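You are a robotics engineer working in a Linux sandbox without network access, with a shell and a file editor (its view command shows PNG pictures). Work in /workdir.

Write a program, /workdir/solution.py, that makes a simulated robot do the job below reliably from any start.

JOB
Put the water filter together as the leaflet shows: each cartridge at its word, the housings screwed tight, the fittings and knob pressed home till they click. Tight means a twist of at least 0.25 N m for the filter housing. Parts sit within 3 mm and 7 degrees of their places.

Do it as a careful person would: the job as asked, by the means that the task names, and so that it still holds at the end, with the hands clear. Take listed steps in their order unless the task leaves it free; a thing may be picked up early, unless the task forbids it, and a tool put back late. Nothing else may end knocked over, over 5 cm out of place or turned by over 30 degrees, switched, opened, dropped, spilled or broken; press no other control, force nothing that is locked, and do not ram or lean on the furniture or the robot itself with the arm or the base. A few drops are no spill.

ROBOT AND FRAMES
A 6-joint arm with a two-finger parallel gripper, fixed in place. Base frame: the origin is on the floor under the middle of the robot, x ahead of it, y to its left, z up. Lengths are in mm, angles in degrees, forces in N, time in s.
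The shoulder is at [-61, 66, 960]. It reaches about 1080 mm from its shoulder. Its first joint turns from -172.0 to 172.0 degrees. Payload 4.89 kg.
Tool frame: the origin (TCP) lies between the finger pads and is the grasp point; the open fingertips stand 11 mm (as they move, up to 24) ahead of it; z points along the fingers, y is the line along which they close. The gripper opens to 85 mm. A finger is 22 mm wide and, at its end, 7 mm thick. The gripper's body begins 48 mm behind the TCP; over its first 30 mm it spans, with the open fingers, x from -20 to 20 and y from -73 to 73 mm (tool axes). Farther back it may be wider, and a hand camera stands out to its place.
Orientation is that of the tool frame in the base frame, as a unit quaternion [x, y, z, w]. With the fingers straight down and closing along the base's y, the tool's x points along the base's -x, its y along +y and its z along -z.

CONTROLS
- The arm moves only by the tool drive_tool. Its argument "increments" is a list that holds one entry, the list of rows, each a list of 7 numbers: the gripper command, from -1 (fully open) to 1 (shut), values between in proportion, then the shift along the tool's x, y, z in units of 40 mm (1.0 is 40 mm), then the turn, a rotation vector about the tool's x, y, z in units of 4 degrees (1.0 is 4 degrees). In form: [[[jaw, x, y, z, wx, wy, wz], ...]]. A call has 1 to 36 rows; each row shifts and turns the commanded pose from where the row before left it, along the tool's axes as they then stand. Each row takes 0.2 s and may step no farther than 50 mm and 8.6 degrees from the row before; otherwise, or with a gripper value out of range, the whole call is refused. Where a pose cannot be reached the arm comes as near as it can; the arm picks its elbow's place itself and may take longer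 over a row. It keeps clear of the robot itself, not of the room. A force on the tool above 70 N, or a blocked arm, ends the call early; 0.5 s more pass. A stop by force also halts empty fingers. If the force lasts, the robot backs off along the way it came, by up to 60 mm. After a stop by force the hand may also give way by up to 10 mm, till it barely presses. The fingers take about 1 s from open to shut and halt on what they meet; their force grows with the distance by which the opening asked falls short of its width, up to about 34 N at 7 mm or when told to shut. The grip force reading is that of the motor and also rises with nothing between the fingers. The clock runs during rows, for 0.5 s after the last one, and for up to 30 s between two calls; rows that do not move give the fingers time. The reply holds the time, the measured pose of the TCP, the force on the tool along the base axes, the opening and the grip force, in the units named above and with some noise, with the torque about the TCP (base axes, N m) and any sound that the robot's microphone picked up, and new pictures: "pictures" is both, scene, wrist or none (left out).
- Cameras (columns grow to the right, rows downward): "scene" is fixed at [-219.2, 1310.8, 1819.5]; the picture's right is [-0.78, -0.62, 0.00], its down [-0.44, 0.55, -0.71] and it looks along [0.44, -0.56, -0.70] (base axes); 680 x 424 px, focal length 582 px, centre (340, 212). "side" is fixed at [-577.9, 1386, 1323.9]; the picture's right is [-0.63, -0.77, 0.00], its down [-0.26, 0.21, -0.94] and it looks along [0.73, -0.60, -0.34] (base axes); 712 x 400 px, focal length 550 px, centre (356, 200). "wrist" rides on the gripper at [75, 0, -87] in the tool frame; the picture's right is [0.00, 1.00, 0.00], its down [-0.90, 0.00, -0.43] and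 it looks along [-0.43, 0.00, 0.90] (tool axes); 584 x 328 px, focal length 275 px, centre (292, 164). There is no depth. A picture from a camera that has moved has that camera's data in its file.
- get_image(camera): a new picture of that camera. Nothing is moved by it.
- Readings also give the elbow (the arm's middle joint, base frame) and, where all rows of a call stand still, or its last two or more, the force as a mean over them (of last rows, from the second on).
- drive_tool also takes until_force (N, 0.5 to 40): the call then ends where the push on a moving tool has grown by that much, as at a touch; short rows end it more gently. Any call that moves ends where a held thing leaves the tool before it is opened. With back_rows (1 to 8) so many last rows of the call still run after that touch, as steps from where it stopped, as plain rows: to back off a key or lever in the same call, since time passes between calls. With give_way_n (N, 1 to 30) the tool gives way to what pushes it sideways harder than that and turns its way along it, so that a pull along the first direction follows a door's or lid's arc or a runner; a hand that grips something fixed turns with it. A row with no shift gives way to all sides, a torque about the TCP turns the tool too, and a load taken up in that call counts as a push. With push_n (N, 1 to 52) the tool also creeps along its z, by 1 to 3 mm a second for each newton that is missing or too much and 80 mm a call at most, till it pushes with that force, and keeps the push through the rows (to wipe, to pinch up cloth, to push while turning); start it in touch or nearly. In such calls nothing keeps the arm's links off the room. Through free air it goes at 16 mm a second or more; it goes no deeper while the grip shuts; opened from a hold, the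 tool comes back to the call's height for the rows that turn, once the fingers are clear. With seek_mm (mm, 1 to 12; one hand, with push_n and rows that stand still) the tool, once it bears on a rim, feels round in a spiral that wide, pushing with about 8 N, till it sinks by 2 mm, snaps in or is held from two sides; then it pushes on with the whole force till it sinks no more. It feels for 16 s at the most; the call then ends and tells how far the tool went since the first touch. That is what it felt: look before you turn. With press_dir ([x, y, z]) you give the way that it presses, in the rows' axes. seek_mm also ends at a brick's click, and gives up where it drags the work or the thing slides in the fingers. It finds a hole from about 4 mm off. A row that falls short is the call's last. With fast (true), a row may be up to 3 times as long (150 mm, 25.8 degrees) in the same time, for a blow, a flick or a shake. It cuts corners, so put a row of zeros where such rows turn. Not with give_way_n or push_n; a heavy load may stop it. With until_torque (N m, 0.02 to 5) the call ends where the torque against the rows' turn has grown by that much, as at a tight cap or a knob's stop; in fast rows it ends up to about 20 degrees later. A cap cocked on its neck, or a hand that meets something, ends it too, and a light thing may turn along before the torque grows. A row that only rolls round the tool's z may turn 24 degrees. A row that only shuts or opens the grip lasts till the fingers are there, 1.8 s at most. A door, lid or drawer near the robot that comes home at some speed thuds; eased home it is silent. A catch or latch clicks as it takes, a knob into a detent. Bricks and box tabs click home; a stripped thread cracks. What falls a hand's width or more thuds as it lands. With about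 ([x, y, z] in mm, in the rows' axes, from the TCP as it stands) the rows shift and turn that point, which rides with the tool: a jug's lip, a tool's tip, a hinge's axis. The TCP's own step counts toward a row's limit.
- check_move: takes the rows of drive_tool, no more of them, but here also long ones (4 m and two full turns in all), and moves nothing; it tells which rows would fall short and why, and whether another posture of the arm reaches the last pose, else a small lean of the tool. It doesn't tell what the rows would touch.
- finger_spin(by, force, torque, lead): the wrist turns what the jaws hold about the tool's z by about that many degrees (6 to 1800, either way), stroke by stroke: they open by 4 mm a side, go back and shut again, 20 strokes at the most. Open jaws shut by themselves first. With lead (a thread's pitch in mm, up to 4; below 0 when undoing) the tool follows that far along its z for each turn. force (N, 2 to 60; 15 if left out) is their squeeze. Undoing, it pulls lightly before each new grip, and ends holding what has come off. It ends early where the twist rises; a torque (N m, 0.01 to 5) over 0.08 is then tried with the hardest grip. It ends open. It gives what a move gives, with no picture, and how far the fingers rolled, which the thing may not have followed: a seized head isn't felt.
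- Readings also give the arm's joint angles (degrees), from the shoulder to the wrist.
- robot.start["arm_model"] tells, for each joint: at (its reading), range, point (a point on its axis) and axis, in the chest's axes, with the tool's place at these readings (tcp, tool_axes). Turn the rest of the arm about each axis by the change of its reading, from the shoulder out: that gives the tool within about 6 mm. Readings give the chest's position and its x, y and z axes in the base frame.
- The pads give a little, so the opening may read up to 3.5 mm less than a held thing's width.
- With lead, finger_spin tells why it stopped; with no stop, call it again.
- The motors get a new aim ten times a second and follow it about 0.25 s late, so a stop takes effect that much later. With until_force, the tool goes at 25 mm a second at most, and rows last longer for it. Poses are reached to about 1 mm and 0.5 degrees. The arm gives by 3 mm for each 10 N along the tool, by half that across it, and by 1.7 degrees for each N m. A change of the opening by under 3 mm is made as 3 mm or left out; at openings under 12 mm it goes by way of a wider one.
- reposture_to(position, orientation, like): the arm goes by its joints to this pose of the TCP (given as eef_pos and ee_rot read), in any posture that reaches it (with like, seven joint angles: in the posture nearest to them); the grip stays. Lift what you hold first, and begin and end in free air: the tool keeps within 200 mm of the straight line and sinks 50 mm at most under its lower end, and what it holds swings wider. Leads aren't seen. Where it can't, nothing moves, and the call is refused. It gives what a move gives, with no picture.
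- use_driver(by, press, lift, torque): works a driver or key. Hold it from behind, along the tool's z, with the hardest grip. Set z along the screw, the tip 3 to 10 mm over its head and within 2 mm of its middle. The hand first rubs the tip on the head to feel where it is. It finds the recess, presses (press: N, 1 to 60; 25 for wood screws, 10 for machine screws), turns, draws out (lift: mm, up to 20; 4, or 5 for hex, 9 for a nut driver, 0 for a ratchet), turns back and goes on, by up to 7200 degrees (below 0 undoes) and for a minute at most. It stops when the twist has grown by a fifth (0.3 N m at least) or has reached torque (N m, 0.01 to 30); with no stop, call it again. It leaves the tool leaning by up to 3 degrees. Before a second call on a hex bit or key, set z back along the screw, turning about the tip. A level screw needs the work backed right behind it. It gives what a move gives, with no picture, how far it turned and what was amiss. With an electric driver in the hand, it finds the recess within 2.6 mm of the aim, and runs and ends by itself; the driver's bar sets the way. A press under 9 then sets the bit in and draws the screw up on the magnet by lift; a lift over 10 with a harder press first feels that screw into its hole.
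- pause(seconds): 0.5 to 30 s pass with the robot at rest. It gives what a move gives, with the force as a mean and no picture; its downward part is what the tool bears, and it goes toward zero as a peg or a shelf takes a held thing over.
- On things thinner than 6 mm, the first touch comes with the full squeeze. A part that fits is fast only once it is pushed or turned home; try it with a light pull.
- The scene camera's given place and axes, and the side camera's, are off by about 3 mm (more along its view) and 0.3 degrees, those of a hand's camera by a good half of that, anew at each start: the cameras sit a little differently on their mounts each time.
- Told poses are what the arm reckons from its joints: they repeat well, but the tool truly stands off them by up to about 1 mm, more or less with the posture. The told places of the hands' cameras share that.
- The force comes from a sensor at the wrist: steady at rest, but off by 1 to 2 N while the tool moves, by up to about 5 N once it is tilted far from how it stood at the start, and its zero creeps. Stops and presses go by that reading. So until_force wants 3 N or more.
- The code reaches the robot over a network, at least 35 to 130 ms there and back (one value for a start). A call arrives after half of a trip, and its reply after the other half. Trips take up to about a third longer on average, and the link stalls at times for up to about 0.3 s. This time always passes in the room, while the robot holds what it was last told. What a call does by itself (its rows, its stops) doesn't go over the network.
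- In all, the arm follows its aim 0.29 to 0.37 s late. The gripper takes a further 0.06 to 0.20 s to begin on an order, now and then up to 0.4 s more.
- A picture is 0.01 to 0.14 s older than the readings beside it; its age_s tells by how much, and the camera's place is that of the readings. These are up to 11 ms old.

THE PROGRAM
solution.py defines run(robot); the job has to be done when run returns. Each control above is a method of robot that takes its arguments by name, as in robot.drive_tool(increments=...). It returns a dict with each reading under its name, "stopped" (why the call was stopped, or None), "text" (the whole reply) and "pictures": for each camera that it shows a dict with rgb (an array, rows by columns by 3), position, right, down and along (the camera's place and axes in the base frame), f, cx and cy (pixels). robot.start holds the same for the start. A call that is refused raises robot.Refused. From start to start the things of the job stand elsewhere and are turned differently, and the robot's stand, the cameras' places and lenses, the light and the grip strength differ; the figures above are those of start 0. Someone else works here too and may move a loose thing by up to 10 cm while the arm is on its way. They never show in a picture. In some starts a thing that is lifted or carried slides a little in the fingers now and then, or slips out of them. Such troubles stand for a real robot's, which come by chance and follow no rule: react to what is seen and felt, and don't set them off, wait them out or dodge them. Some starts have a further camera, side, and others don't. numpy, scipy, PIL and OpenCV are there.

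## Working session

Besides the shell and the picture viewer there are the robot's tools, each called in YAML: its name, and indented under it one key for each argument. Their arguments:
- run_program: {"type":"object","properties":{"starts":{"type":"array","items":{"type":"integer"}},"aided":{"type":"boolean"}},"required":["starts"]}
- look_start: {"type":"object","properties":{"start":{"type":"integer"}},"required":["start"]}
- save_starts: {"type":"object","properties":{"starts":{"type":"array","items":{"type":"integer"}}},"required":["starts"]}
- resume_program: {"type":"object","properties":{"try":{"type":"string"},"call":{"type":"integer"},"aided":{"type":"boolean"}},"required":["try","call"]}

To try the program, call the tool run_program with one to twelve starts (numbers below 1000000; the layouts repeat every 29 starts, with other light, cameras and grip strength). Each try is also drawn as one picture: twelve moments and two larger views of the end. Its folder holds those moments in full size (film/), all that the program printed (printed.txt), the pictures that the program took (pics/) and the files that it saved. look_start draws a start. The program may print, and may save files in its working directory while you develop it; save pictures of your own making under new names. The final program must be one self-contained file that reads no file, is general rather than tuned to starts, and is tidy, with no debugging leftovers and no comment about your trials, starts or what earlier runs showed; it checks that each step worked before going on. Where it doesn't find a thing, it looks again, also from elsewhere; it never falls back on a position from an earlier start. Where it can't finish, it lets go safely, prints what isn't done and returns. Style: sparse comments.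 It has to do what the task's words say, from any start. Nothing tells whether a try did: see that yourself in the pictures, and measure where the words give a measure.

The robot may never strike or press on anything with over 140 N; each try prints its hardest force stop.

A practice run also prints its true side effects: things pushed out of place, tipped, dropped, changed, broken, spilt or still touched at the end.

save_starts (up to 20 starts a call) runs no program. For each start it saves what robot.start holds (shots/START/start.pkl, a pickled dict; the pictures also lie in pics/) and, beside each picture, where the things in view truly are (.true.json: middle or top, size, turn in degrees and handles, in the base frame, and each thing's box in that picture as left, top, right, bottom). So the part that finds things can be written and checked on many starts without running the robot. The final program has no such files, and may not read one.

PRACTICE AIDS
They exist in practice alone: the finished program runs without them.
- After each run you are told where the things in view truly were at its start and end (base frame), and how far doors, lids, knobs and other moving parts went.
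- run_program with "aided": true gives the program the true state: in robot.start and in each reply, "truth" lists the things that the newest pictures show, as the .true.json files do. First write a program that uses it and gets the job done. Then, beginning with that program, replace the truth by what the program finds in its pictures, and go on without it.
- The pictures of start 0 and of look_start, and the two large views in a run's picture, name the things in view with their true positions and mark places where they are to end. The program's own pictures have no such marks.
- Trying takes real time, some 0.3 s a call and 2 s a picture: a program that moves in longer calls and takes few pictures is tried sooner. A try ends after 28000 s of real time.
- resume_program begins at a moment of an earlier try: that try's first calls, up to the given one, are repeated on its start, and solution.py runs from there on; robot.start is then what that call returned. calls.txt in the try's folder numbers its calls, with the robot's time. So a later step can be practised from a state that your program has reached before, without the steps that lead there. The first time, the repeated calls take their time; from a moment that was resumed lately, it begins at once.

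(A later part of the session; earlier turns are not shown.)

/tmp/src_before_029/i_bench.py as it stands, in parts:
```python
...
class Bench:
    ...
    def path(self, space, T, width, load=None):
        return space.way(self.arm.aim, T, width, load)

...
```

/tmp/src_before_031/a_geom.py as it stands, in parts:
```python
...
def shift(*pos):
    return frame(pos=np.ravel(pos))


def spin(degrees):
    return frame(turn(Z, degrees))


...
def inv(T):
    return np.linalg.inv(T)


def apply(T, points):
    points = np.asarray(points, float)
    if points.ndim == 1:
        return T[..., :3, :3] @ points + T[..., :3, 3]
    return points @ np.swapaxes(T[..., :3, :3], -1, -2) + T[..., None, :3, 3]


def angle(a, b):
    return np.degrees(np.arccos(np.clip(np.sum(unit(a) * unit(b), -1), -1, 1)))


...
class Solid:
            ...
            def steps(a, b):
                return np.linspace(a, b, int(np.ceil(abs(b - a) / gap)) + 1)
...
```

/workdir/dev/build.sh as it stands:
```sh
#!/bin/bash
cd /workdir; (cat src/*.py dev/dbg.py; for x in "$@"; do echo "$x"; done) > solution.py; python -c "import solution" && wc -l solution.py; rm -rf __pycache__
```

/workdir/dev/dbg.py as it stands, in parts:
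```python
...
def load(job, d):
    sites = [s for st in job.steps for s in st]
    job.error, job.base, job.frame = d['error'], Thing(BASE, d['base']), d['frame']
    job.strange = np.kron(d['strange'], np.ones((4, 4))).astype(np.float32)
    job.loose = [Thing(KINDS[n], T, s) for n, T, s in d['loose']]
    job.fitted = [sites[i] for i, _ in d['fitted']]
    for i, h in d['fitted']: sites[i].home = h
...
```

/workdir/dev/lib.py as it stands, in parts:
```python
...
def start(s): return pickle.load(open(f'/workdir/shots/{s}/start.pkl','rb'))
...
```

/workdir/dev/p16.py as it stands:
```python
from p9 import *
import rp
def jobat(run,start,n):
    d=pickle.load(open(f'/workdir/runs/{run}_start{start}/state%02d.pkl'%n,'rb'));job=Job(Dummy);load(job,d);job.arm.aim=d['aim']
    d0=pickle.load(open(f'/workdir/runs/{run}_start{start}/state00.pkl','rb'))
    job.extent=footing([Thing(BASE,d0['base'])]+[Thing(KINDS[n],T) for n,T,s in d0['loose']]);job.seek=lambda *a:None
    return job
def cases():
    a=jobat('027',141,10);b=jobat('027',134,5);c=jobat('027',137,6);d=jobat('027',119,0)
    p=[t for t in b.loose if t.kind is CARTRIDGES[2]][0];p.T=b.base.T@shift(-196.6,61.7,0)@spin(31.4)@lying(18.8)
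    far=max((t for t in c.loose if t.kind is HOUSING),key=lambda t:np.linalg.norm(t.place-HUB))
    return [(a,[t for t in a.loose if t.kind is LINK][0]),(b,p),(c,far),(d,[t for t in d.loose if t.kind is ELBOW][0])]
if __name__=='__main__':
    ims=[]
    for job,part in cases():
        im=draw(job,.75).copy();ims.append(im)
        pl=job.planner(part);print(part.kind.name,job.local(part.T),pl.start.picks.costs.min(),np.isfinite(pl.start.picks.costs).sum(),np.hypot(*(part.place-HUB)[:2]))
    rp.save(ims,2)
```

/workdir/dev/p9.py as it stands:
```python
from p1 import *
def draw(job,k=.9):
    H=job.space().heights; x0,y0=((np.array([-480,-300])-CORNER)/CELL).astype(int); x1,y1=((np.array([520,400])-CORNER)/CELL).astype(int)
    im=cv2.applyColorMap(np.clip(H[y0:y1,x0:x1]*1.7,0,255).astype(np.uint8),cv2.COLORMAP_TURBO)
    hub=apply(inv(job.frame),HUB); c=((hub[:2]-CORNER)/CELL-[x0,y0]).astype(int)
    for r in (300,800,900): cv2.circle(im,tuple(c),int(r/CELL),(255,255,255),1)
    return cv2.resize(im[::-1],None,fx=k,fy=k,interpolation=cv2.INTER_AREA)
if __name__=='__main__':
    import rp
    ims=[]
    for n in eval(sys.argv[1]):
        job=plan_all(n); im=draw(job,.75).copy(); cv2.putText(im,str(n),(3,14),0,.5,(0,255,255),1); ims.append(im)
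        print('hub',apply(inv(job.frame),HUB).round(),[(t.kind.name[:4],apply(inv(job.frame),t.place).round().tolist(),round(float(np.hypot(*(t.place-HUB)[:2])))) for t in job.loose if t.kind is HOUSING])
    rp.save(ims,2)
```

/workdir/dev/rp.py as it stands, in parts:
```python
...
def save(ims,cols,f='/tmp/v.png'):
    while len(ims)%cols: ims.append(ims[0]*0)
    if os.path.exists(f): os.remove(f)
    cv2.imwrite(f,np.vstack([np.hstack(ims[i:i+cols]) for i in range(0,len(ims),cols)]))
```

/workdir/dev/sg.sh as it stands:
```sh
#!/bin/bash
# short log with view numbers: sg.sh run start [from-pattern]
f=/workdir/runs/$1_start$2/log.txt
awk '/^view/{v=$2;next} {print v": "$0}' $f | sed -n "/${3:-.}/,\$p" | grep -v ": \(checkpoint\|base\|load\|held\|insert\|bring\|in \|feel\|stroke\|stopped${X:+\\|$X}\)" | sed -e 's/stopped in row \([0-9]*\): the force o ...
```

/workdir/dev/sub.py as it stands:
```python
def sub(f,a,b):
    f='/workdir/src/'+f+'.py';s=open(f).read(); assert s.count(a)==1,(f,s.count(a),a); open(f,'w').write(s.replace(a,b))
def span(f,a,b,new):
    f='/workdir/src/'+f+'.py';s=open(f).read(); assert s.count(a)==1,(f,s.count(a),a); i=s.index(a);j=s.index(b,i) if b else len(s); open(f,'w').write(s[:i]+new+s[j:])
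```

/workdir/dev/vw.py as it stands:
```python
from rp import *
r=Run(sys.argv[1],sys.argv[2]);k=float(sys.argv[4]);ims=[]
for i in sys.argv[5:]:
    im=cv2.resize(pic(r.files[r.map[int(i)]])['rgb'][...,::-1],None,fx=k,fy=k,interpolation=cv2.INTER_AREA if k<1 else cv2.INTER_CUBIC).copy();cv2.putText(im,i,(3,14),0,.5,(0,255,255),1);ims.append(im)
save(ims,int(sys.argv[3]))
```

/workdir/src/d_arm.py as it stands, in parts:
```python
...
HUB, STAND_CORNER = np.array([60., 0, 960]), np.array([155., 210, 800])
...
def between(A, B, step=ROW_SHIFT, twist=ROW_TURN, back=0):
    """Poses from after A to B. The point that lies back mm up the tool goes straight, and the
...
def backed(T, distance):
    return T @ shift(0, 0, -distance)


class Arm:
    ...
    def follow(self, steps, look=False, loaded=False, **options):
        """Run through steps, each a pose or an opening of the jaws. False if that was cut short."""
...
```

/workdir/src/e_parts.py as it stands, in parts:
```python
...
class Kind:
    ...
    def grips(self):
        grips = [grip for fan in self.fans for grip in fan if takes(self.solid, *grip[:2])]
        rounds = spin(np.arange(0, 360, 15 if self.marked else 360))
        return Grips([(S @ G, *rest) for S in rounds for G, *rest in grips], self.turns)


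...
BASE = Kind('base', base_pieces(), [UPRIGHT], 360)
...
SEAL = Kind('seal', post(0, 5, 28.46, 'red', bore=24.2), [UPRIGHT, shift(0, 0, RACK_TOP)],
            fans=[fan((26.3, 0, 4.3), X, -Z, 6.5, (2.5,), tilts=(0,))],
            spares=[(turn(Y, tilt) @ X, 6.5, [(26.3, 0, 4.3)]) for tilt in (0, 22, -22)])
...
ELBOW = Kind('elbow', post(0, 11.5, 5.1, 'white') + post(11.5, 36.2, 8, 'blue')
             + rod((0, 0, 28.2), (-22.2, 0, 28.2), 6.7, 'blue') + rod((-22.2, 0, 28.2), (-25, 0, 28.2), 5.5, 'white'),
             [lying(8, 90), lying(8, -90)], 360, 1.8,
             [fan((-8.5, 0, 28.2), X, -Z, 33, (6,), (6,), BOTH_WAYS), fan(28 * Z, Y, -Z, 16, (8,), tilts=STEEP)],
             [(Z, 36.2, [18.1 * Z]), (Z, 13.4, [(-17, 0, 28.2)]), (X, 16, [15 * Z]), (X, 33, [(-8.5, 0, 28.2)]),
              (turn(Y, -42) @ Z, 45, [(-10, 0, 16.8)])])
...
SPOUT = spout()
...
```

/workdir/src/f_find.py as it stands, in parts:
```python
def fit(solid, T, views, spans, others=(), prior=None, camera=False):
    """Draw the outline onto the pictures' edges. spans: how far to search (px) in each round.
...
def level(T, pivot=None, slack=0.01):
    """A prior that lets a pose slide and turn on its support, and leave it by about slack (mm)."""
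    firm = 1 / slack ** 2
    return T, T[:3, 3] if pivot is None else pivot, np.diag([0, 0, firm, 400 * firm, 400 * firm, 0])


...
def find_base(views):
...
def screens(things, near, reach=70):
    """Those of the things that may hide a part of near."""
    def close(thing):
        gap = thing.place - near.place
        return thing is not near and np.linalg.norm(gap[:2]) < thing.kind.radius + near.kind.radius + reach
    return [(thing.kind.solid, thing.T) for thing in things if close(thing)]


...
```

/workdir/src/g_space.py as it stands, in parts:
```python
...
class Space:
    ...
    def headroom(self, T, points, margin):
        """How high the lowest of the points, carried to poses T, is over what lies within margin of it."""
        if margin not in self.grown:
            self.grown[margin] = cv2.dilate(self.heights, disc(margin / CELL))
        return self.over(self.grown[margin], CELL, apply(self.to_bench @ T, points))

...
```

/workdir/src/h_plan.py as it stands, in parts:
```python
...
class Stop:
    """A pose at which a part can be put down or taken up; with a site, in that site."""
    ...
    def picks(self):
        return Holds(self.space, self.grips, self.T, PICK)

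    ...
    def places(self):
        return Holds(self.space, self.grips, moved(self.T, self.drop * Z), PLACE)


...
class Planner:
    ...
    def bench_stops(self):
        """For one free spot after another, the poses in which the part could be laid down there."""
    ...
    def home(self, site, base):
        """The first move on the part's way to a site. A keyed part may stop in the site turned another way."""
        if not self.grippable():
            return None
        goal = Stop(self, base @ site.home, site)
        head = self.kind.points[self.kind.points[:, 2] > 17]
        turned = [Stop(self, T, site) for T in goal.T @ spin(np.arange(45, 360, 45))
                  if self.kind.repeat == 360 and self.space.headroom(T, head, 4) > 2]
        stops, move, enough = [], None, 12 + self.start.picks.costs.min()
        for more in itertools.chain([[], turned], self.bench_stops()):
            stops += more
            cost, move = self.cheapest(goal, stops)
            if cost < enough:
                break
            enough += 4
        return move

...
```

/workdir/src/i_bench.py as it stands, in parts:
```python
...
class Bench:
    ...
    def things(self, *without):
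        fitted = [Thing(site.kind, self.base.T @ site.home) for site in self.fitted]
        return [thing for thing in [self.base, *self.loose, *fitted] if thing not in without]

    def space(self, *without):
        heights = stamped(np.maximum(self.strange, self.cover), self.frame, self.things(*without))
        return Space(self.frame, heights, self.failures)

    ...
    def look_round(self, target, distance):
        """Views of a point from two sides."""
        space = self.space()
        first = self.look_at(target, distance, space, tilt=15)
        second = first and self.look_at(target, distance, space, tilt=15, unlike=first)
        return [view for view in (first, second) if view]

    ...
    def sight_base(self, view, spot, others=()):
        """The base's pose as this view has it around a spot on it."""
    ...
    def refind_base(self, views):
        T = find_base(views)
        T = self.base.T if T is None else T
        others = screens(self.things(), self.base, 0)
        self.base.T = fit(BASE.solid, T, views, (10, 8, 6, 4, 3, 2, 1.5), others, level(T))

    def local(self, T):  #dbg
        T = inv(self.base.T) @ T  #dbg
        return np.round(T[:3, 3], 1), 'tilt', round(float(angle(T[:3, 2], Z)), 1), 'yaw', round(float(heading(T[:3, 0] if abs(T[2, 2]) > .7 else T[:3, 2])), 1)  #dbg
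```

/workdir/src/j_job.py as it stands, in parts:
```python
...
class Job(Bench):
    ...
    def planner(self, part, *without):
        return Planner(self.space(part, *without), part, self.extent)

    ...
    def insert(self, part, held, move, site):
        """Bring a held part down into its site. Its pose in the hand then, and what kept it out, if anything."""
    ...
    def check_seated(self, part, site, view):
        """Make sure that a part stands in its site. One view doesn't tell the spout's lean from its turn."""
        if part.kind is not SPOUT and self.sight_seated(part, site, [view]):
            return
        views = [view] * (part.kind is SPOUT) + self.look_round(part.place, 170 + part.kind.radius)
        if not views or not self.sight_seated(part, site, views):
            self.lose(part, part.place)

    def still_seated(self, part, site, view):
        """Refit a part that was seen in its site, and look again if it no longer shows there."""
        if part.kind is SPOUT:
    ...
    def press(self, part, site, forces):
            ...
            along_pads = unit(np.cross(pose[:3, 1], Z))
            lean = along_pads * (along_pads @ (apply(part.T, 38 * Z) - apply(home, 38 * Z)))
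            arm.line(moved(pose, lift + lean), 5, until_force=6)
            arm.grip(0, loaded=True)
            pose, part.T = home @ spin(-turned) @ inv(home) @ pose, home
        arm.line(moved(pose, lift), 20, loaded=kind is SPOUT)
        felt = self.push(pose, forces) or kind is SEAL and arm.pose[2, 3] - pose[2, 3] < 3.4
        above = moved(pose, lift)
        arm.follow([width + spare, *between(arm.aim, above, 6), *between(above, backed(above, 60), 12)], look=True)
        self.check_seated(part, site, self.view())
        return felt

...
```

```bash
cd /workdir/dev; X=confirm W=190 ./sg.sh 040 1023 | grep -v "seated \(seal\|hous\|link\|silt\|carb\|mine\)" | grep -v "^[0-9]*: \(eef\|ee_\|ft_\|moment\|opening\|grasp\|joint\|elbow:\|chest\|\[\)" | tail -60; grep -n "^base" ../runs/040_start1023/log.txt | awk '{print}' | awk '$2<0.45 || $NF>0.8 || $NF<-0.8' | head -20
```

```text
104: pick seal short 1.2 None opening 6.8 6.5 F [0.27 0.1 0]
108: press 7 [-0.2 -0. 1] F@14 [-0.8 -0.8 2] []
109: DONE seal 467.3
109: CARRY seal ([359. , 125, -0]) t 0 y 17.8) to ([86, 32, 28]) t 0 y 90.0) seated cost 11.6 gape 24.5 tilts [0. 0]
111: pick seal short 0.9 None opening 6.8 6.5 F [0.23 0.06 0.4 ]
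115: press 7 [-0. -0.4 1] F@8 [-0.4 0.3 0] []
116: DONE seal 498.6
116: CARRY silt ([-96, 97, 0]) t 0 y 17.7) to ([-86, 32, 28]) t 0 y -0.0) seated cost 1.4 gape 55.0 tilts [15. 15]
118: pick silt short 0.9 None opening 37.5 37 F [-0.11 0.66 0.9 ]
121: DONE silt 523.8
121: CARRY carbon ([-161. , -177, 0]) t 0 y 17.7) to ([0, 32, 28]) t 0 y -15.0) seated cost 1.2 gape 55.0 tilts [0. 0]
123: pick carbon short 0.6 None opening 37.5 37 F [0.08 0.15 0]
126: DONE carbon 550.9
126: CARRY mineral ([-166, -61. , 0]) t 0 y 17.7) to ([86, 32, 28]) t 0 y 0.0) seated cost 1.4 gape 55.0 tilts [15. 15]
128: pick mineral short 0.5 None opening 37.3 37 F [0.44 0.92 0]
131: DONE mineral 578.5
131: CARRY housing ([-245, -15, 27]) t 90 y 70.8) to ([-160, -203, 27]) t 90 y 62.8) aside cost 16.1 gape 74.3 tilts [21. 15]
133: pick housing short 1.0 None opening 55.9 56.3 F [0.11 1.54 -0]
136: CARRY housing ([-160, -202, 27]) t 90 y 63.2) to ([-0, 32, 40]) t 0 y 120.0) seated cost 3.9 gape 74.3 tilts [30. 60]
138: pick housing short 0.6 None opening 55.9 56.3 F [0.05 0.1 0]
139: dropped stopped in row 7: the held thing left the tool; the commanded pose is now the measured one 23.2 []
139: seek housing [678.6 -520.7 899]
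143: admit housing 0.75 True ([-152, -171, 27]) t 90 y 57.4)
143: REVIEW
153: shares []
153: CARRY housing ([-152, -170, 27]) t 90 y 57.2) to ([0, 32, 40]) t 0 y 90.0) seated cost 5.1 gape 74.3 tilts [20. 70]
155: pick housing short 0.5 None opening 55.9 56.3 F [-0.1 0.12 0.3 ]
160: DONE housing 750.4
160: CARRY housing ([-277, -79. , 27]) t 90 y -69.8) to ([-86, 32, 40]) t 0 y 90.0) seated cost 5.8 gape 74.3 tilts [20. 70]
162: pick housing short 1.3 None opening 56.7 56.3 F [0.26 0.98 -0]
167: DONE housing 851.0
167: CARRY housing ([-228, -198, 27]) t 90 y -93.5) to ([86, 32, 40]) t 0 y 135.0) seated cost 4.0 gape 74.3 tilts [38. 52]
169: pick housing short 2.0 None opening 56.7 56.3 F [0.63 1.77 -0]
174: DONE housing 940.7
174: CARRY link ([174, 179, -0. ]) t 0 y 70.0) to ([-54, -42, 28]) t 0 y 0.0) seated cost 5.4 gape 53.9 tilts [0. 0]
176: pick link short 0.7 None opening 42.1 41.9 F [0.54 -0.38 0.1 ]
180: press 34 [0. -0.2 1] F@17 [0.2 0.8 3. ] []
181: DONE link 975.4
181: CARRY link ([410, 69, -0]) t 0 y 134.0) to ([54, -42, 28]) t 0 y -180.0) seated cost 2.6 gape 59.9 tilts [15. 15]
183: pick link short 1.2 None opening 42.1 41.9 F [0.27 0.18 -0]
187: press 34 [0. -0.7 1] F@15 [0.2 0.2 3] []
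188: DONE link 1012.3
188: CARRY stopper ([392, 13, 7]) t 90 y -10.6) to ([377, 101, 7]) t 90 y 152.6) aside cost 15.7 gape 33.8 tilts [0. 0]
190: seek stopper [136.96 -490.44 747]
194: admit stopper 0.89 True ([368, -45, 7]) t 90 y 29.9)
194: CARRY stopper ([368, -45, 7]) t 90 y 29.9) to ([361, 120, 7]) t 90 y -72.4) aside cost 14.6 gape 33.8 tilts [10. 10]
196: pick stopper short 0.4 None opening 15.9 15.8 F [0.52 -0.05 0]
199: CARRY stopper ([359, 119, 7]) t 90 y -72.8) to ([-100, -42, 28]) t 0 y 75.0) seated cost 9.2 gape 33.8 tilts [45. 45]
201: pick stopper short 0.8 None opening 15.7 15.8 F [0.8 1.57 -0]
204: seated stopper 0.64 1 [0. 2.3 0.2 0. ]
205: seated stopper 0.66 1 [0. 1.7 0.2 0. ]
205: press 26 [1.4 -0.8 2] F@14 [0. 0.7 2] [heard: snap]
206: seated stopper 0.62 1 [0. 1. 0.2 0. ]
206: DONE stopper 1104.0
206: CARRY elbow ([90, 110, 8. ]) t 90 y 149.2) to ([405, 37, 7]) t 90 y 152.6) aside cost 2.3 gape 51.0 tilts [0. 0]
208: pick elbow short 0.6 None opening 32.7 33 F [0.53 0.06 0]
211: REVIEW
221: shares []
221: REVIEW
231: shares []
38:base 0.07 621 [-0.3 -0.1 -0.1] 0.02
42:base 0.09 771 [-0.1  0.2 -0.2] -0.0
351:base 0 0 [ 0.  0. -0.] 0.0
381:base 0 0 [0. 0. 0.] 0.0
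```

```bash
cd /workdir/dev; sed -n 14,75p ../runs/040_start1023/log.txt | cut -c1-210; grep -n "" ../runs/040_start1023/calls.txt | sed -n 18,34p | cut -c1-200
```

```text
survey [('leaf', 1.0), ('bloc', 0.71), ('rack', 0.55), ('hous', 0.69), ('hous', 0.66), ('hous', 0.63), ('mine', 0.66), ('carb', 0.76), ('silt', 0.88), ('seal', 0.86), ('seal', 0.86), ('seal', 0.85), ('link', 0.
checkpoint 0 32.4
CARRY seal (array([ -98.4, -148.5,   12. ]), 'tilt', 0.0, 'yaw', -0.0) to (array([-86.,  32.,  28.]), 'tilt', 0.0, 'yaw', 0.0) seated cost 11.6 gape 24.5 tilts [0. 0.]
view 13 [ 627. -412.  868.] 65.3
confirm seal 0.82 [ 0.1  0.4 -0. ] 0.0
view 14 [ 627. -412.  808.] 66.9
confirm seal 0.8 [-0.6 -0.3 -0. ] 0.0
pick seal short 1.0 None opening 6.5 6.5 F [0.05 0.3  0.65]
view 15 [ 627. -412.  778.] 70.5
held 0.75 [ 0.2  1.3 -0. ][ 0.1 -0.2  0. ]
bring True 10 None 6.5
view 16 [ 615. -594.  825.] 74.4
load seal 0.87 [0.  0.2 0. ][ 0.5 -0.2  0. ] slid 0.86 [ 0.2  0.2 -0.3][ 0.1 -0.9  0. ] 
base 0.8 445 [ 0.5 -0.3  0.1] -0.07
insert seal 0 0
in 16.6 stopped in row 5: the force on the tool changed by as much as was asked; the commanded pose now lies on the row's line, as far along as the tool got [-0.3  0.1  0.7] []
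view 17 [ 614. -595.  890.] 82.6
base 0.76 559 [-0.3 -0.1  0. ] -0.01
seated seal 0.73 1 [0.1 8.4 0.2 0. ]
view 18 [ 596. -611.  858.] 85.4
base 0.77 612 [0.2 0.1 0. ] 0.04
seated seal 0.64 1 [0.1 9.6 0.3 0. ]
press 7 [-1.6 -1.2  5.2] stopped in row 10: the force on the tool changed by as much as was asked; the commanded pose now lies on the row's line, as far along as the tool got [-2.9 -2.5  0.7] []
view 19 [ 595. -611.  864.] 93.1
base 0.07 621 [-0.3 -0.1 -0.1] 0.02
seated seal 0.01 1 [ 0.  16.5  0.   0. ]
view 20 [ 605. -626.  877.] 94.9
view 21 [ 575. -666.  865.] 97.4
base 0.09 771 [-0.1  0.2 -0.2] -0.0
seated seal 0.05 2 [ 0. -1.  0.  0.]
seek seal [ 595.59 -611.01  780.06]
view 22 [ 546. -653.  970.] 99.4
view 23 [ 626. -600.  976.] 101.2
view 24 [ 604. -687.  874.] 105.7
view 25 [ 553. -717.  861.] 107.7
admit seal 0.66 False (array([-89.4,  80.8,  39.2]), 'tilt', 23.3, 'yaw', -1.6)
CARRY seal (array([-89.4,  80.8,  39.2]), 'tilt', 23.3, 'yaw', -1.6) to (array([364. ,  35. ,  -0.1]), 'tilt', 0.0, 'yaw', -90.0) aside cost 10.2 gape 24.5 tilts [ 8. 22.]
view 26 [ 581. -638.  901.] 117.1
confirm seal 0.7 [-0.1 -0.   0. ] 0.2
view 27 [ 579. -645.  844.] 119.5
confirm seal 0.64 [ 0.   0.1 -0.1] 0.2
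pick seal short 4.5 stopped in row 7: the force on the tool changed by as much as was asked; the commanded pose now lies on the row's line, as far along as the tool got opening 24.0 6.5 F [-1.6  0.5  0.9]
seek seal [ 599.86 -659.64  781.42]
view 28 [ 559. -648.  973.] 126.5
view 29 [ 518. -720.  955.] 128.8
view 30 [ 546. -703.  879.] 133.6
view 31 [ 596. -674.  901.] 135.2
admit seal 0.75 False (array([-89.5,  80.7,  39.4]), 'tilt', 22.1, 'yaw', -175.2)
CARRY seal (array([-89.5,  80.7,  39.4]), 'tilt', 22.1, 'yaw', -175.2) to (array([364. ,  35. ,  -0.1]), 'tilt', 0.0, 'yaw', 105.0) aside cost 10.9 gape 24.5 tilts [22.  0.]
view 32 [ 598. -645.  840.] 139.2
confirm seal 0.75 [-0.3 -0.6 -0.1] 0.5
pick seal short 10.5 stopped in row 7: the force on the tool changed by as much as was asked; the commanded pose now lies on the row's line, as far along as the tool got opening 24.0 6.5 F [-0.3 -0.2  0.5]
seek seal [ 599.66 -660.14  781.69]
view 33 [ 609. -645.  977.] 146.1
view 34 [ 518. -720.  955.] 148.0
view 35 [ 545. -703.  879.] 152.9
view 36 [ 595. -674.  900.] 154.5
admit seal 0.73 False (array([-89.5,  80.6,  39.5]), 'tilt', 22.3, 'yaw', -140.2)
CARRY seal (array([-89.5,  80.6,  39.5]), 'tilt', 22.3, 'yaw', -140.2) to (array([364. ,  35. ,  -0.1]), 'tilt', 0.0, 'yaw', 165.0) aside cost 10.0 gape 24.5 tilts [ 1. 22.]
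view 37 [ 626. -659.  891.] 160.7
confirm seal 0.78 [-0.3 -0.2 -0. ] 0.3
view 38 [ 625. -658.  830.] 162.4
18:18 76.5 s drive_tool
19:19 78.4 s drive_tool
20:20 80.1 s drive_tool
21:21 82.6 s drive_tool
22:22 85.4 s drive_tool
23:23 87.2 s drive_tool
24:24 89.7 s drive_tool
25:25 90.8 s drive_tool
26:26 93.1 s drive_tool
27:27 94.9 s drive_tool
28:28 97.4 s drive_tool
29:29 99.4 s drive_tool
30:30 101.2 s drive_tool
31:31 105.7 s drive_tool
32:32 107.7 s drive_tool
33:33 117.1 s drive_tool
34:34 119.5 s drive_tool
```

```bash
cd /workdir/dev; ls ../runs/040_start1023/pics | sort -n | grep png | sed -n 18,26p; python3 - <<'EOF'
import cv2,glob,numpy as np,json
d='/workdir/runs/040_start1023/pics/'
fs=sorted(glob.glob(d+'*_wrist.png'),key=lambda f:int(f.split('/')[-1].split('_')[0]))
sel=[f for f in fs if 21<=int(f.split('/')[-1].split('_')[0])<=27]
ims=[]
for f in sel[:6]:
    im=cv2.imread(f); j=json.load(open(f[:-4]+'.json')); cv2.putText(im,f.split('/')[-1][:3]+str(np.round(j['position'])),(4,16),0,.55,(0,255,255),1); ims.append(im)
while len(ims)%3: ims.append(ims[0]*0)
cv2.imwrite('/tmp/v.png',np.vstack([np.hstack(ims[i:i+3]) for i in range(0,len(ims),3)]))
EOF
sed -n '/^class Arm/,$p' ../src/d_arm.py
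```

```text
022_wrist.png
024_wrist.png
029_wrist.png
031_wrist.png
035_wrist.png
036_wrist.png
037_wrist.png
039_wrist.png
040_wrist.png
class Arm:
    """Drives the tool through poses and keeps track of where it has been told to be."""

    def __init__(self, robot):
        self.robot, self.heard = robot, []
        self.read(robot.start)
        self.aim, self.jaws = self.pose.copy(), min(self.opening, 85)
        self.mount = inv(self.pose) @ camera_pose(robot.start['pictures']['wrist'])

    def read(self, reply):
        self.reply = reply
        self.pose = frame(Rotation.from_quat(reply['ee_rot']).as_matrix(), reply['eef_pos'])
        self.opening, self.stopped = reply['opening'], reply.get('stopped')
        self.force = np.array(reply.get('mean force', reply['ft_force']), float)
        self.moment = np.array(reply['moment'], float)
        lines = reply.get('text', '').split('\n')
        self.heard += [line for line in lines if line.startswith('heard')]
        self.fell_short = any(line.startswith('out of reach') for line in lines)

    def follow(self, steps, look=False, loaded=False, **options):
        """Run through steps, each a pose or an opening of the jaws. False if that was cut short."""
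        rows, aims, aim = [], [], self.aim
        for step in steps:
            if np.ndim(step):
                delta, aim = inv(aim) @ step, step
            else:
                delta, self.jaws = np.eye(4), float(np.clip(step, 0, 85))
            rows.append([1 - 2 * self.jaws / 85, *(delta[:3, 3] / 40).tolist(),
                         *(Rotation.from_matrix(delta[:3, :3]).as_rotvec(degrees=True) / 4).tolist()])
            aims.append(aim)
        for first in range(0, len(rows), 36):
            last = min(first + 36, len(rows))
            shown = {'pictures': 'wrist'} if look and last == len(rows) else {}
            self.read(self.robot.drive_tool(increments=[rows[first:last]], **shown, **options))
            self.aim = aims[last - 1]
            off = inv(self.aim) @ self.pose
            lag, twist = off[:3, 3], Rotation.from_matrix(off[:3, :3]).as_rotvec()
            if self.stopped:
                self.aim = self.pose.copy()
                if rows[last - 1][0] == 1 or 'left the tool' not in self.stopped:
                    return False
                # Open fingers have only come off something that they touched.
                row = first + np.linalg.norm((np.array(aims[first:last]) - self.pose)[:, :3, 3], axis=1).argmin()
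                self.jaws = (1 - rows[row][0]) * 85 / 2
                return self.follow([*between(self.aim, aims[row]), *steps[row + 1:]], look, loaded, **options)
            if loaded and not self.fell_short:
                continue
            if np.linalg.norm(lag) > 4 or np.linalg.norm(twist) > .05:
                note('SHORT', np.round(lag, 1), self.reply['text'][:600].replace('\n', ' | '))  #dbg
                self.aim = self.pose.copy()
                return False
            self.aim = self.aim @ frame(Rotation.from_rotvec(.25 * twist).as_matrix(), .25 * lag)
        return True

    def line(self, T, step=ROW_SHIFT, **options):
        return self.follow(list(between(self.aim, T, step)), **options)

    def grip(self, width, **options):
        return self.follow([width], **options)

    def view(self):
        picture = (self.reply.get('pictures') or {}).get('wrist')
        return View(picture or self.robot.get_image(camera='wrist')['pictures']['wrist'], self.mount, self.opening)
```

View /tmp/v.png

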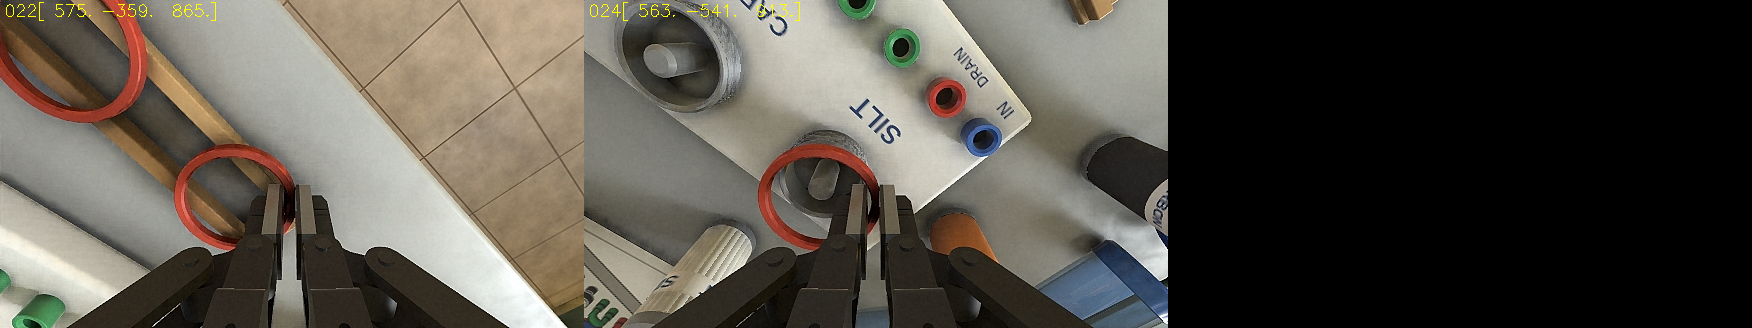

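```bash
cd /workdir/dev; python3 vw.py 040 1023 3 0.8 17 18 19 20 21 22; python3 - <<'EOF'
import json
for n in (31,35):
    j=json.load(open('/workdir/runs/040_start1023/pics/%03d_wrist.json'%n)); print(n,{k:j[k] for k in j if k in('position','age_s','t')})
EOF
ls ../runs/040_start1023/film
```

```text
31 {'position': [558.2, -547.0, 945.5], 'age_s': 0.049}
35 {'position': [556.5, -547.3, 885.9], 'age_s': 0.035}
00_0s.png
01_65s.png
02_90s.png
03_134s.png
04_192s.png
05_258s.png
06_401s.png
07_503s.png
08_699s.png
09_967s.png
10_1073s.png
11_1193s.png
```

View /tmp/v.png

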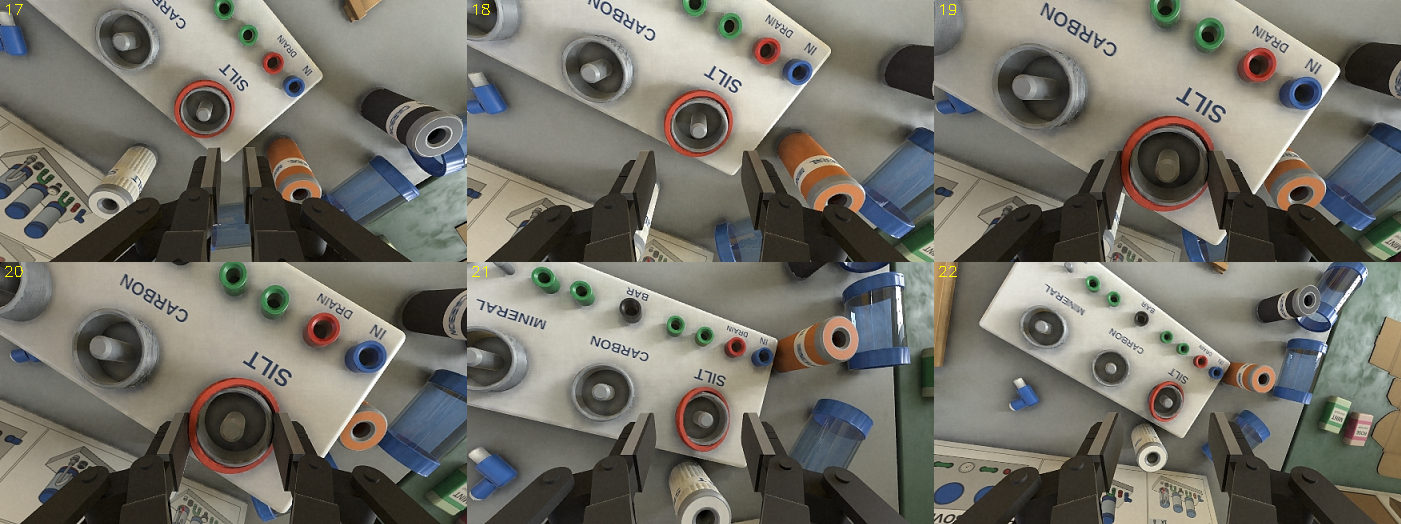

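```bash
cd /workdir; cat > /tmp/ed1.py <<'EOF'
import sys; sys.path.insert(0,'/workdir/dev')
from sub import *
sub('j_job','''        arm.follow([width + spare, *between(arm.aim, above, 6), *between(above, backed(above, 60), 12)], look=True)
''','''        gape = width + spare + 10 * (kind is SEAL)
        arm.follow([gape, *between(arm.aim, above, 6), *between(above, backed(above, 60), 12)], look=True)
''')
sub('j_job','''        views = [view] * (part.kind is SPOUT) + self.look_round(part.place, 170 + part.kind.radius)
        if not views or''','''        views = [view] * (part.kind is SPOUT) + self.look_round(part.place, 170 + part.kind.radius)
        if views and self.sight_base(views[-1], site.home[:3, 3]) is None:
            part.site, self.disturbed = site, True
            self.refind_base(self.look_round(self.base.place, 380))
            views = self.look_round(part.place, 170 + part.kind.radius)
        if not views or''')
sub('i_bench','''        T = find_base(views)
        T = self.base.T if T is None else T
        others = screens(self.things(), self.base, 0)
        self.base.T = fit(BASE.solid, T, views, (10, 8, 6, 4, 3, 2, 1.5), others, level(T))
''','''        before, T = self.base.T, find_base(views)
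        T = before if T is None else T
        others = screens(self.things(), self.base, 0)
        self.base.T = fit(BASE.solid, T, views, (10, 8, 6, 4, 3, 2, 1.5), others, level(T))
        for thing in self.loose:
            if thing.site:
                thing.T = self.base.T @ inv(before) @ thing.T
''')
EOF
python3 /tmp/ed1.py; dev/build.sh; cd dev; cat > p38.py <<'EOF'
from p16 import *
job=jobat('040',1023,12)
part=[t for t in job.loose if t.kind is ELBOW][0]; site=job.steps[4][1]
pl=job.planner(part); print(np.hypot(*(apply(job.base.T,site.home[:3,3])-HUB)[:2]), pl.home(site,job.base.T))
goal=Stop(pl,job.base.T@site.home,site)
c=goal.places.costs
for i in np.flatnonzero(np.isfinite(c)): print(i,round(c[i],1),round(float(angle(pl.grips.poses[i][:3,2],-Z))),pl.grips.widths[i],end='; ')
print()
for a in range(45,360,45):
    T=goal.T@spin(a); head=ELBOW.points[ELBOW.points[:,2]>17]
    s=Stop(pl,T,site); cc=s.places.costs
    print(a,pl.space.headroom(T,head,4)>2,[(round(float(angle(pl.grips.poses[i][:3,2],-Z))),int(pl.grips.widths[i])) for i in np.flatnonzero(np.isfinite(cc))])
rp.save([draw(job,.8).copy()],1)
EOF
python3 p38.py
```

```text
2648 solution.py
851.8008456350486 None
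0 2.5 0 33; 1 2.0 0 33; 2 2.6 15 33; 3 2.1 15 33; 4 2.9 30 33; 5 2.9 30 33; 6 2.5 30 33; 7 2.5 30 33; 8 7.3 38 33; 9 3.3 38 33; 10 6.9 38 33; 11 2.9 38 33; 12 7.7 45 33; 13 3.7 45 33; 14 7.3 45 33; 15 3.3 45 33; 16 8.3 52 33; 17 4.3 52 33; 18 7.9 52 33; 19 3.9 52 33; 21 9.2 60 33; 23 8.7 60 33; 25 10.7 70 33; 27 10.0 70 33; 52 9.2 15 33; 53 8.7 15 33; 102 6.8 0 16; 103 6.0 0 16; 
45 True [(15, 33), (30, 33), (38, 33), (45, 33), (52, 33), (0, 16), (0, 16), (15, 16), (15, 16), (15, 16)]
90 True [(0, 33), (0, 33), (0, 16), (0, 16), (15, 16), (15, 16), (15, 16), (15, 16), (30, 16), (30, 16)]
135 True [(0, 33), (0, 33), (15, 33), (15, 33), (15, 33), (30, 33), (30, 33), (15, 16), (30, 16), (45, 16)]
180 False [(0, 16), (0, 16)]
225 True [(30, 33), (38, 33), (45, 33), (0, 16), (0, 16), (15, 16), (15, 16), (15, 16)]
270 True [(0, 16), (0, 16), (15, 16), (15, 16), (15, 16), (15, 16), (30, 16), (30, 16)]
315 True [(0, 33), (0, 33), (15, 33), (15, 33), (15, 33), (15, 16), (30, 16), (45, 16)]
```

View /tmp/v.png

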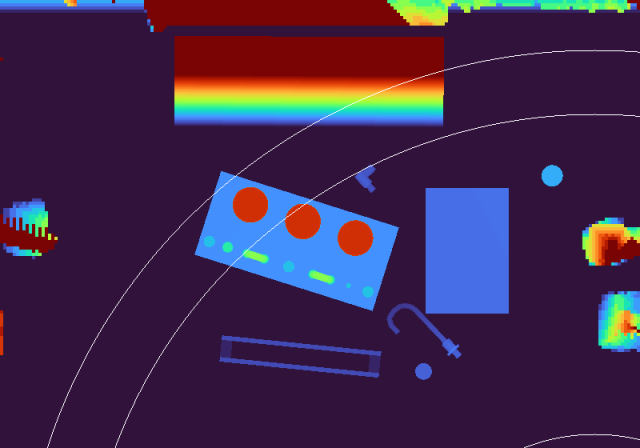

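```bash
cd /workdir/dev; cat >> p38.py <<'EOF'
def d(i): G=pl.grips.poses[i]; return (int(i),int(pl.grips.widths[i]),np.round(G[:3,2],2).tolist())
part.T=job.base.T@shift(405,37,0)@inv(shift(*apply(inv(job.base.T),part.T[:3,3])[:2],0))@inv(job.base.T)@part.T
pl=job.planner(part)
print('start',[d(i) for i in np.flatnonzero(np.isfinite(pl.start.picks.costs))])
for a in (0,45,90,135,225,270,315):
    s=Stop(pl,goal.T@spin(a),site); print(a,'places',np.flatnonzero(np.isfinite(s.places.costs)).tolist(),'picks',np.flatnonzero(np.isfinite(s.picks.costs)).tolist())
for stops in pl.bench_stops():
    ok=set()
    for s in stops:
        if np.isfinite(s.places.costs+pl.start.picks.costs).any(): ok|=set(np.flatnonzero(np.isfinite(s.picks.costs)).tolist())
    print(len(stops),sorted(ok))
EOF
python3 p38.py | tail -17; sed -n '/^TILTS/,/^def takes/p' ../src/b_hand.py
```

```text
270 True [(0, 16), (0, 16), (15, 16), (15, 16), (15, 16), (15, 16), (30, 16), (30, 16)]
315 True [(0, 33), (0, 33), (15, 33), (15, 33), (15, 33), (15, 16), (30, 16), (45, 16)]
start [(59, 33, [0.0, -0.62, -0.79]), (63, 33, [0.0, -0.71, -0.71]), (67, 33, [0.0, -0.79, -0.62]), (69, 33, [0.0, -0.79, -0.62]), (71, 33, [0.0, -0.87, -0.5]), (73, 33, [0.0, -0.87, -0.5]), (75, 33, [0.0, -0.94, -0.34]), (77, 33, [0.0, -0.94, -0.34]), (79, 33, [0.0, -0.98, -0.17]), (81, 33, [0.0, -0.98, -0.17]), (82, 33, [0.0, -1.0, -0.0]), (83, 33, [0.0, -1.0, -0.0]), (84, 33, [0.0, -1.0, -0.0]), (85, 33, [0.0, -1.0, -0.0]), (87, 33, [0.0, -0.97, 0.26]), (89, 33, [0.0, -0.97, 0.26])]
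0 places [0, 1, 2, 3, 4, 5, 6, 7, 8, 9, 10, 11, 12, 13, 14, 15, 16, 17, 18, 19, 21, 23, 25, 27, 52, 53, 102, 103] picks [0, 1, 2, 3, 21, 23, 52, 53, 102, 103]
45 places [3, 6, 10, 14, 18, 102, 103, 104, 106, 107] picks [3, 6, 10, 102, 103, 106, 107]
90 places [0, 1, 102, 103, 104, 105, 106, 107, 110, 111] picks [0, 1]
135 places [0, 1, 2, 52, 53, 54, 56, 106, 110, 114] picks [0, 1, 52, 53, 54, 56, 106, 110]
225 places [54, 58, 62, 102, 103, 104, 105, 107] picks [54, 58, 102, 103, 104, 105]
270 places [102, 103, 104, 105, 106, 107, 108, 109] picks []
315 places [0, 1, 2, 3, 53, 105, 109, 113] picks [0, 1, 2, 3, 105, 109]
16 [59, 63, 65, 67, 69, 71, 73, 75, 77, 79, 81, 82, 83, 84, 85, 87, 89, 91, 93, 95, 97, 101]
16 [63, 65, 67, 69, 71, 73, 75, 77, 79, 81, 82, 83, 84, 85, 87, 89, 91, 93, 95, 97]
16 [59, 63, 67, 69, 71, 73, 75, 77, 79, 81, 82, 83, 84, 85, 87, 89, 91, 93, 97]
16 [55, 59, 63, 65, 67, 69, 71, 73, 75, 77, 79, 81, 82, 83, 84, 85, 87, 89, 91, 93, 95, 97, 101]
16 [67, 69, 71, 73, 75, 77, 79, 81, 82, 83, 84, 85, 87, 89, 91, 93]
16 [59, 63, 65, 67, 69, 71, 73, 75, 77, 79, 81, 82, 83, 84, 85, 87, 89, 91, 93, 95, 97]
16 [55, 59, 63, 65, 67, 69, 71, 73, 75, 77, 79, 81, 82, 83, 84, 85, 87, 89, 91, 93, 95, 97, 101]
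TILTS = (0, 15, 30, 38, 45, 52, 60, 70, 80, 90, 105, 120, 135, 150)
BOTH_WAYS = TILTS + tuple(-tilt for tilt in TILTS[1:])
STEEP = (0, 15, -15, 30, -30, 45, -45)


def fan(centre, close, along, width, depths=(), dips=(), tilts=TILTS, cost=0):
    """Grips on a line of contact that runs along a direction, tilted from it about the closing axis.

    The pads take the centre of that line at one of depths behind their ends, or reach over it
    with a corner by one of dips.
    """
    grips = []
    for tilt, side in itertools.product(tilts, (1, -1)):
        y, z = side * close, turn(close, tilt) @ along
        R = np.column_stack([np.cross(y, z), y, z])
        u, _, w = along @ R
        spots = [(0, depth, depth) for depth in depths]
        for dip in dips if abs(u) > .4 else ():
            x = max(0, 11 - dip / (2 * abs(w) + 1e-9))
            spots.append((-np.sign(u * w) * x, (dip - abs(w) * (11 - x)) / abs(u), dip))
        grips += [(frame(R, centre - R @ (x, 0, tip_reach(width) - depth)), width, cost + 14 / bite)
                  for x, depth, bite in spots]
    return grips


def nips(centre, close, width):
    """Grips from all round that take a point with the very end or a corner of the pads."""
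    grips = []
    for tilt, y in itertools.product(range(0, 360, 15), (close, -close)):
        z = turn(close, tilt) @ across(close)[0]
        R = np.column_stack([np.cross(y, z), y, z])
        grips += [(frame(R, centre - R @ (x, 0, tip_reach(width) - depth)), width, 24 / depth + abs(x) / 4)
                  for x in (-8, 0, 8) for depth in (2.5, 4, 6)]
    return grips


def takes(solid, G, width):
```

```bash
cd /workdir; cat > /tmp/ed1.py <<'EOF'
import sys; sys.path.insert(0,'/workdir/dev')
from sub import *
sub('h_plan','''        turned = [Stop(self, T, site) for T in goal.T @ spin(np.arange(45, 360, 45))
                  if self.kind.repeat == 360 and self.space.headroom(T, head, 4) > 2]
        stops, move, enough = [], None, 12 + self.start.picks.costs.min()
        for more in itertools.chain([[], turned], self.bench_stops()):
''','''
        def turned(degrees):
            return [Stop(self, T, site) for T in goal.T @ spin(degrees)
                    if self.kind.repeat == 360 and self.space.headroom(T, head, 4) > 2]

        coarse, fine = turned(np.r_[45:360:45]), turned(np.r_[15:360:45, 30:360:45])
        stops, move, enough = [], None, 12 + self.start.picks.costs.min()
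        for more in itertools.chain([[], coarse], self.bench_stops(), [fine]):
''')
EOF
python3 /tmp/ed1.py; dev/build.sh; cd dev; head -4 p38.py > p39.py; cat >> p39.py <<'EOF'
m=pl.home(site,job.base.T); print(m and (m.cost,m.legs,job.local(m.target)))
for a in range(15,360,15):
    T=job.base.T@site.home@spin(a); s=Stop(pl,T,site); print(a,pl.space.headroom(T,ELBOW.points[ELBOW.points[:,2]>17],4)>2,[i for i in np.flatnonzero(np.isfinite(s.places.costs)).tolist() if 54<i<102 and i%2],end='; ')
EOF
time python3 p39.py
```

```text
2652 solution.py
851.8008456350486 None
None
15 True []; 30 True []; 45 True []; 60 True []; 75 True []; 90 True []; 105 True []; 120 True []; 135 True []; 150 False [55, 57, 59, 63, 67, 71]; 165 False []; 180 False []; 195 False []; 210 False []; 225 True []; 240 True [63]; 255 True []; 270 True []; 285 True []; 300 True []; 315 True []; 330 True []; 345 True []; 
real	0m9.110s
user	0m8.437s
sys	0m1.108s
```

```bash
cd /workdir; sed -i 's/turned(np.r_\[15:360:45, 30:360:45\])/turned(np.r_[5:360:45, 20:360:45, 35:360:45])/' src/h_plan.py; dev/build.sh; cd dev; head -4 p38.py > p39.py; cat >> p39.py <<'EOF'
m=pl.home(site,job.base.T); print(m and (m.cost,m.legs,job.local(m.target)))
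for a in (135,138,140,142,145,230,235,240,245,250):
    T=job.base.T@site.home@spin(a); s=Stop(pl,T,site); print(a,pl.space.headroom(T,ELBOW.points[ELBOW.points[:,2]>17],4)>2,[i for i in np.flatnonzero(np.isfinite(s.places.costs)).tolist() if 54<i<102 and i%2],np.flatnonzero(np.isfinite(s.picks.costs)).tolist())
EOF
time python3 p39.py
```

```text
2652 solution.py
851.8008456350486 <lib.Move object at 0x7f7c8db3e120>
(np.float64(31.88151988191625), 3, (array([-199.2, -199.8,    8.1]), 'tilt', 90.0, 'yaw', -72.4))
135 True [] [0, 1, 52, 53, 54, 56, 106, 110]
138 True [55, 57] [0, 1, 54, 55, 56, 57, 106, 110]
140 True [55, 57] [0, 1, 54, 55, 56, 57, 58, 110, 114]
142 True [55, 57, 59] [54, 55, 56, 57, 58, 59, 110]
145 False [55, 57, 59, 63] [54, 55, 56, 57, 58, 59, 62, 63, 110, 114]
230 True [] [54, 58, 62]
235 True [55, 59] [58, 62, 66, 102, 103, 113]
240 True [63] [63, 66, 113]
245 True [] [104, 105, 113]
250 True [] [108, 109, 113]
real	0m11.964s
user	0m11.318s
sys	0m1.075s
```

```bash
cd /workdir/runs; for s in 1016 1017 1018 1019 1020 1021 1022 1023; do f=040_start$s/log.txt; echo "$s dropped $(grep -c '^dropped' $f) seek $(grep -c '^seek' $f) review $(grep -c '^REVIEW' $f) hitch $(grep -c '^HITCH' $f) cuts $(grep -c '^travel cut' $f) snaps $(grep '^press' $f | grep -c snap) slid $(grep -c SLID $f) carries $(grep -c '^CARRY' $f) twists $(grep '^stroke' $f | awk '$3>0.24{printf "%s ",$3}')"; done; grep -h "^dropped\|^seek\|^admit\|^HITCH\|^roll\|^neigh" 040_start1018/log.txt 040_start1017/log.txt | cut -c1-170; grep -h -A1 "travel cut" 039_start1010/log.txt 040_start*/log.txt | cut -c1-200 | head; sed -n 183,200p 039_start1010/log.txt | cut -c1-250
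```

```text
1016 dropped 0 seek 0 review 0 hitch 0 cuts 0 snaps 5 slid 0 carries 22 twists 0.44 0.44 0.47 
1017 dropped 0 seek 0 review 0 hitch 0 cuts 0 snaps 5 slid 3 carries 22 twists 0.43 0.47 0.44 
1018 dropped 2 seek 3 review 2 hitch 0 cuts 0 snaps 5 slid 3 carries 27 twists 0.43 0.41 0.42 
1019 dropped 0 seek 1 review 0 hitch 0 cuts 0 snaps 5 slid 1 carries 24 twists 0.47 0.36 0.47 
1020 dropped 0 seek 1 review 0 hitch 0 cuts 0 snaps 5 slid 0 carries 21 twists 0.6 0.56 0.42 
1021 dropped 1 seek 3 review 1 hitch 0 cuts 0 snaps 5 slid 0 carries 20 twists 0.36 0.55 0.4 
1022 dropped 0 seek 0 review 0 hitch 0 cuts 0 snaps 5 slid 0 carries 18 twists 0.39 0.38 0.47 
1023 dropped 2 seek 8 review 4 hitch 0 cuts 0 snaps 1 slid 1 carries 25 twists 0.57 0.39 0.39 
dropped stopped in row 6: the held thing left the tool; the commanded pose is now the measured one 0.0 []
seek mineral cartridge [ 626.4 -396.7  899.6]
admit housing 0.55 True (array([-320.8,   76.9,   28. ]), 'tilt', 90.0, 'yaw', -103.8)
admit mineral cartridge 0.74 True (array([-290.3,  -23.5,   18.9]), 'tilt', 90.0, 'yaw', 79.3)
dropped stopped in row 7: the held thing left the tool; the commanded pose is now the measured one 0.0 ['heard: snap']
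seek spout [ 129.  -504.5  852. ]
admit spout 0.53 True (array([356.4, 115.2,  12. ]), 'tilt', 94.1, 'yaw', -105.9)
seek spout [ 321.13 -422.67  831.14]
admit spout 0.59 False (array([123.8, -28.4,  42.2]), 'tilt', 99.7, 'yaw', 26.8)
travel cut t: 365.2
eef_pos: [715.2, -696.7, 882.7]
--
travel cut t: 509.5
eef_pos: [755.1, -441.3, 929.9]
travel cut t: 365.2
eef_pos: [715.2, -696.7, 882.7]
ee_rot: [0.933, -0.249, 0.251, 0.068]
ft_force: [-0.3, 1.1, 0.6]
moment: [-0.2, 0.0, -0.04]
opening: 75.2
grasp_force: 0.0
joint angles: [-58.3, 60.3, 0.0, 48.2, 135.5, 76.2, 154.9]
elbow: [259.9, -309.9, 1171.0]
joints allow a turn about the tool's z of: [20.0, -330.0]
chest position: [0.1, -0.0, 960.0]
chest axes: [[1.0, 0.0, 0.0], [0.0, 1.0, 0.0], [0.0, 0.0, 1.0]] [[   0.74   -0.51    0.43  713.79]
 [  -0.44   -0.86   -0.26 -700.52]
 [   0.5     0.     -0.87  882.4 ]
 [   0.      0.      0.      1.  ]] [[   0.75   -0.5     0.43  715.2 ]
 [  -0.43   -0.87   -0.25 -696.7 ]
 [   0.5     0.     -0.86  882.7 ]
 [   0.      0.      0.      1.  ]]
```

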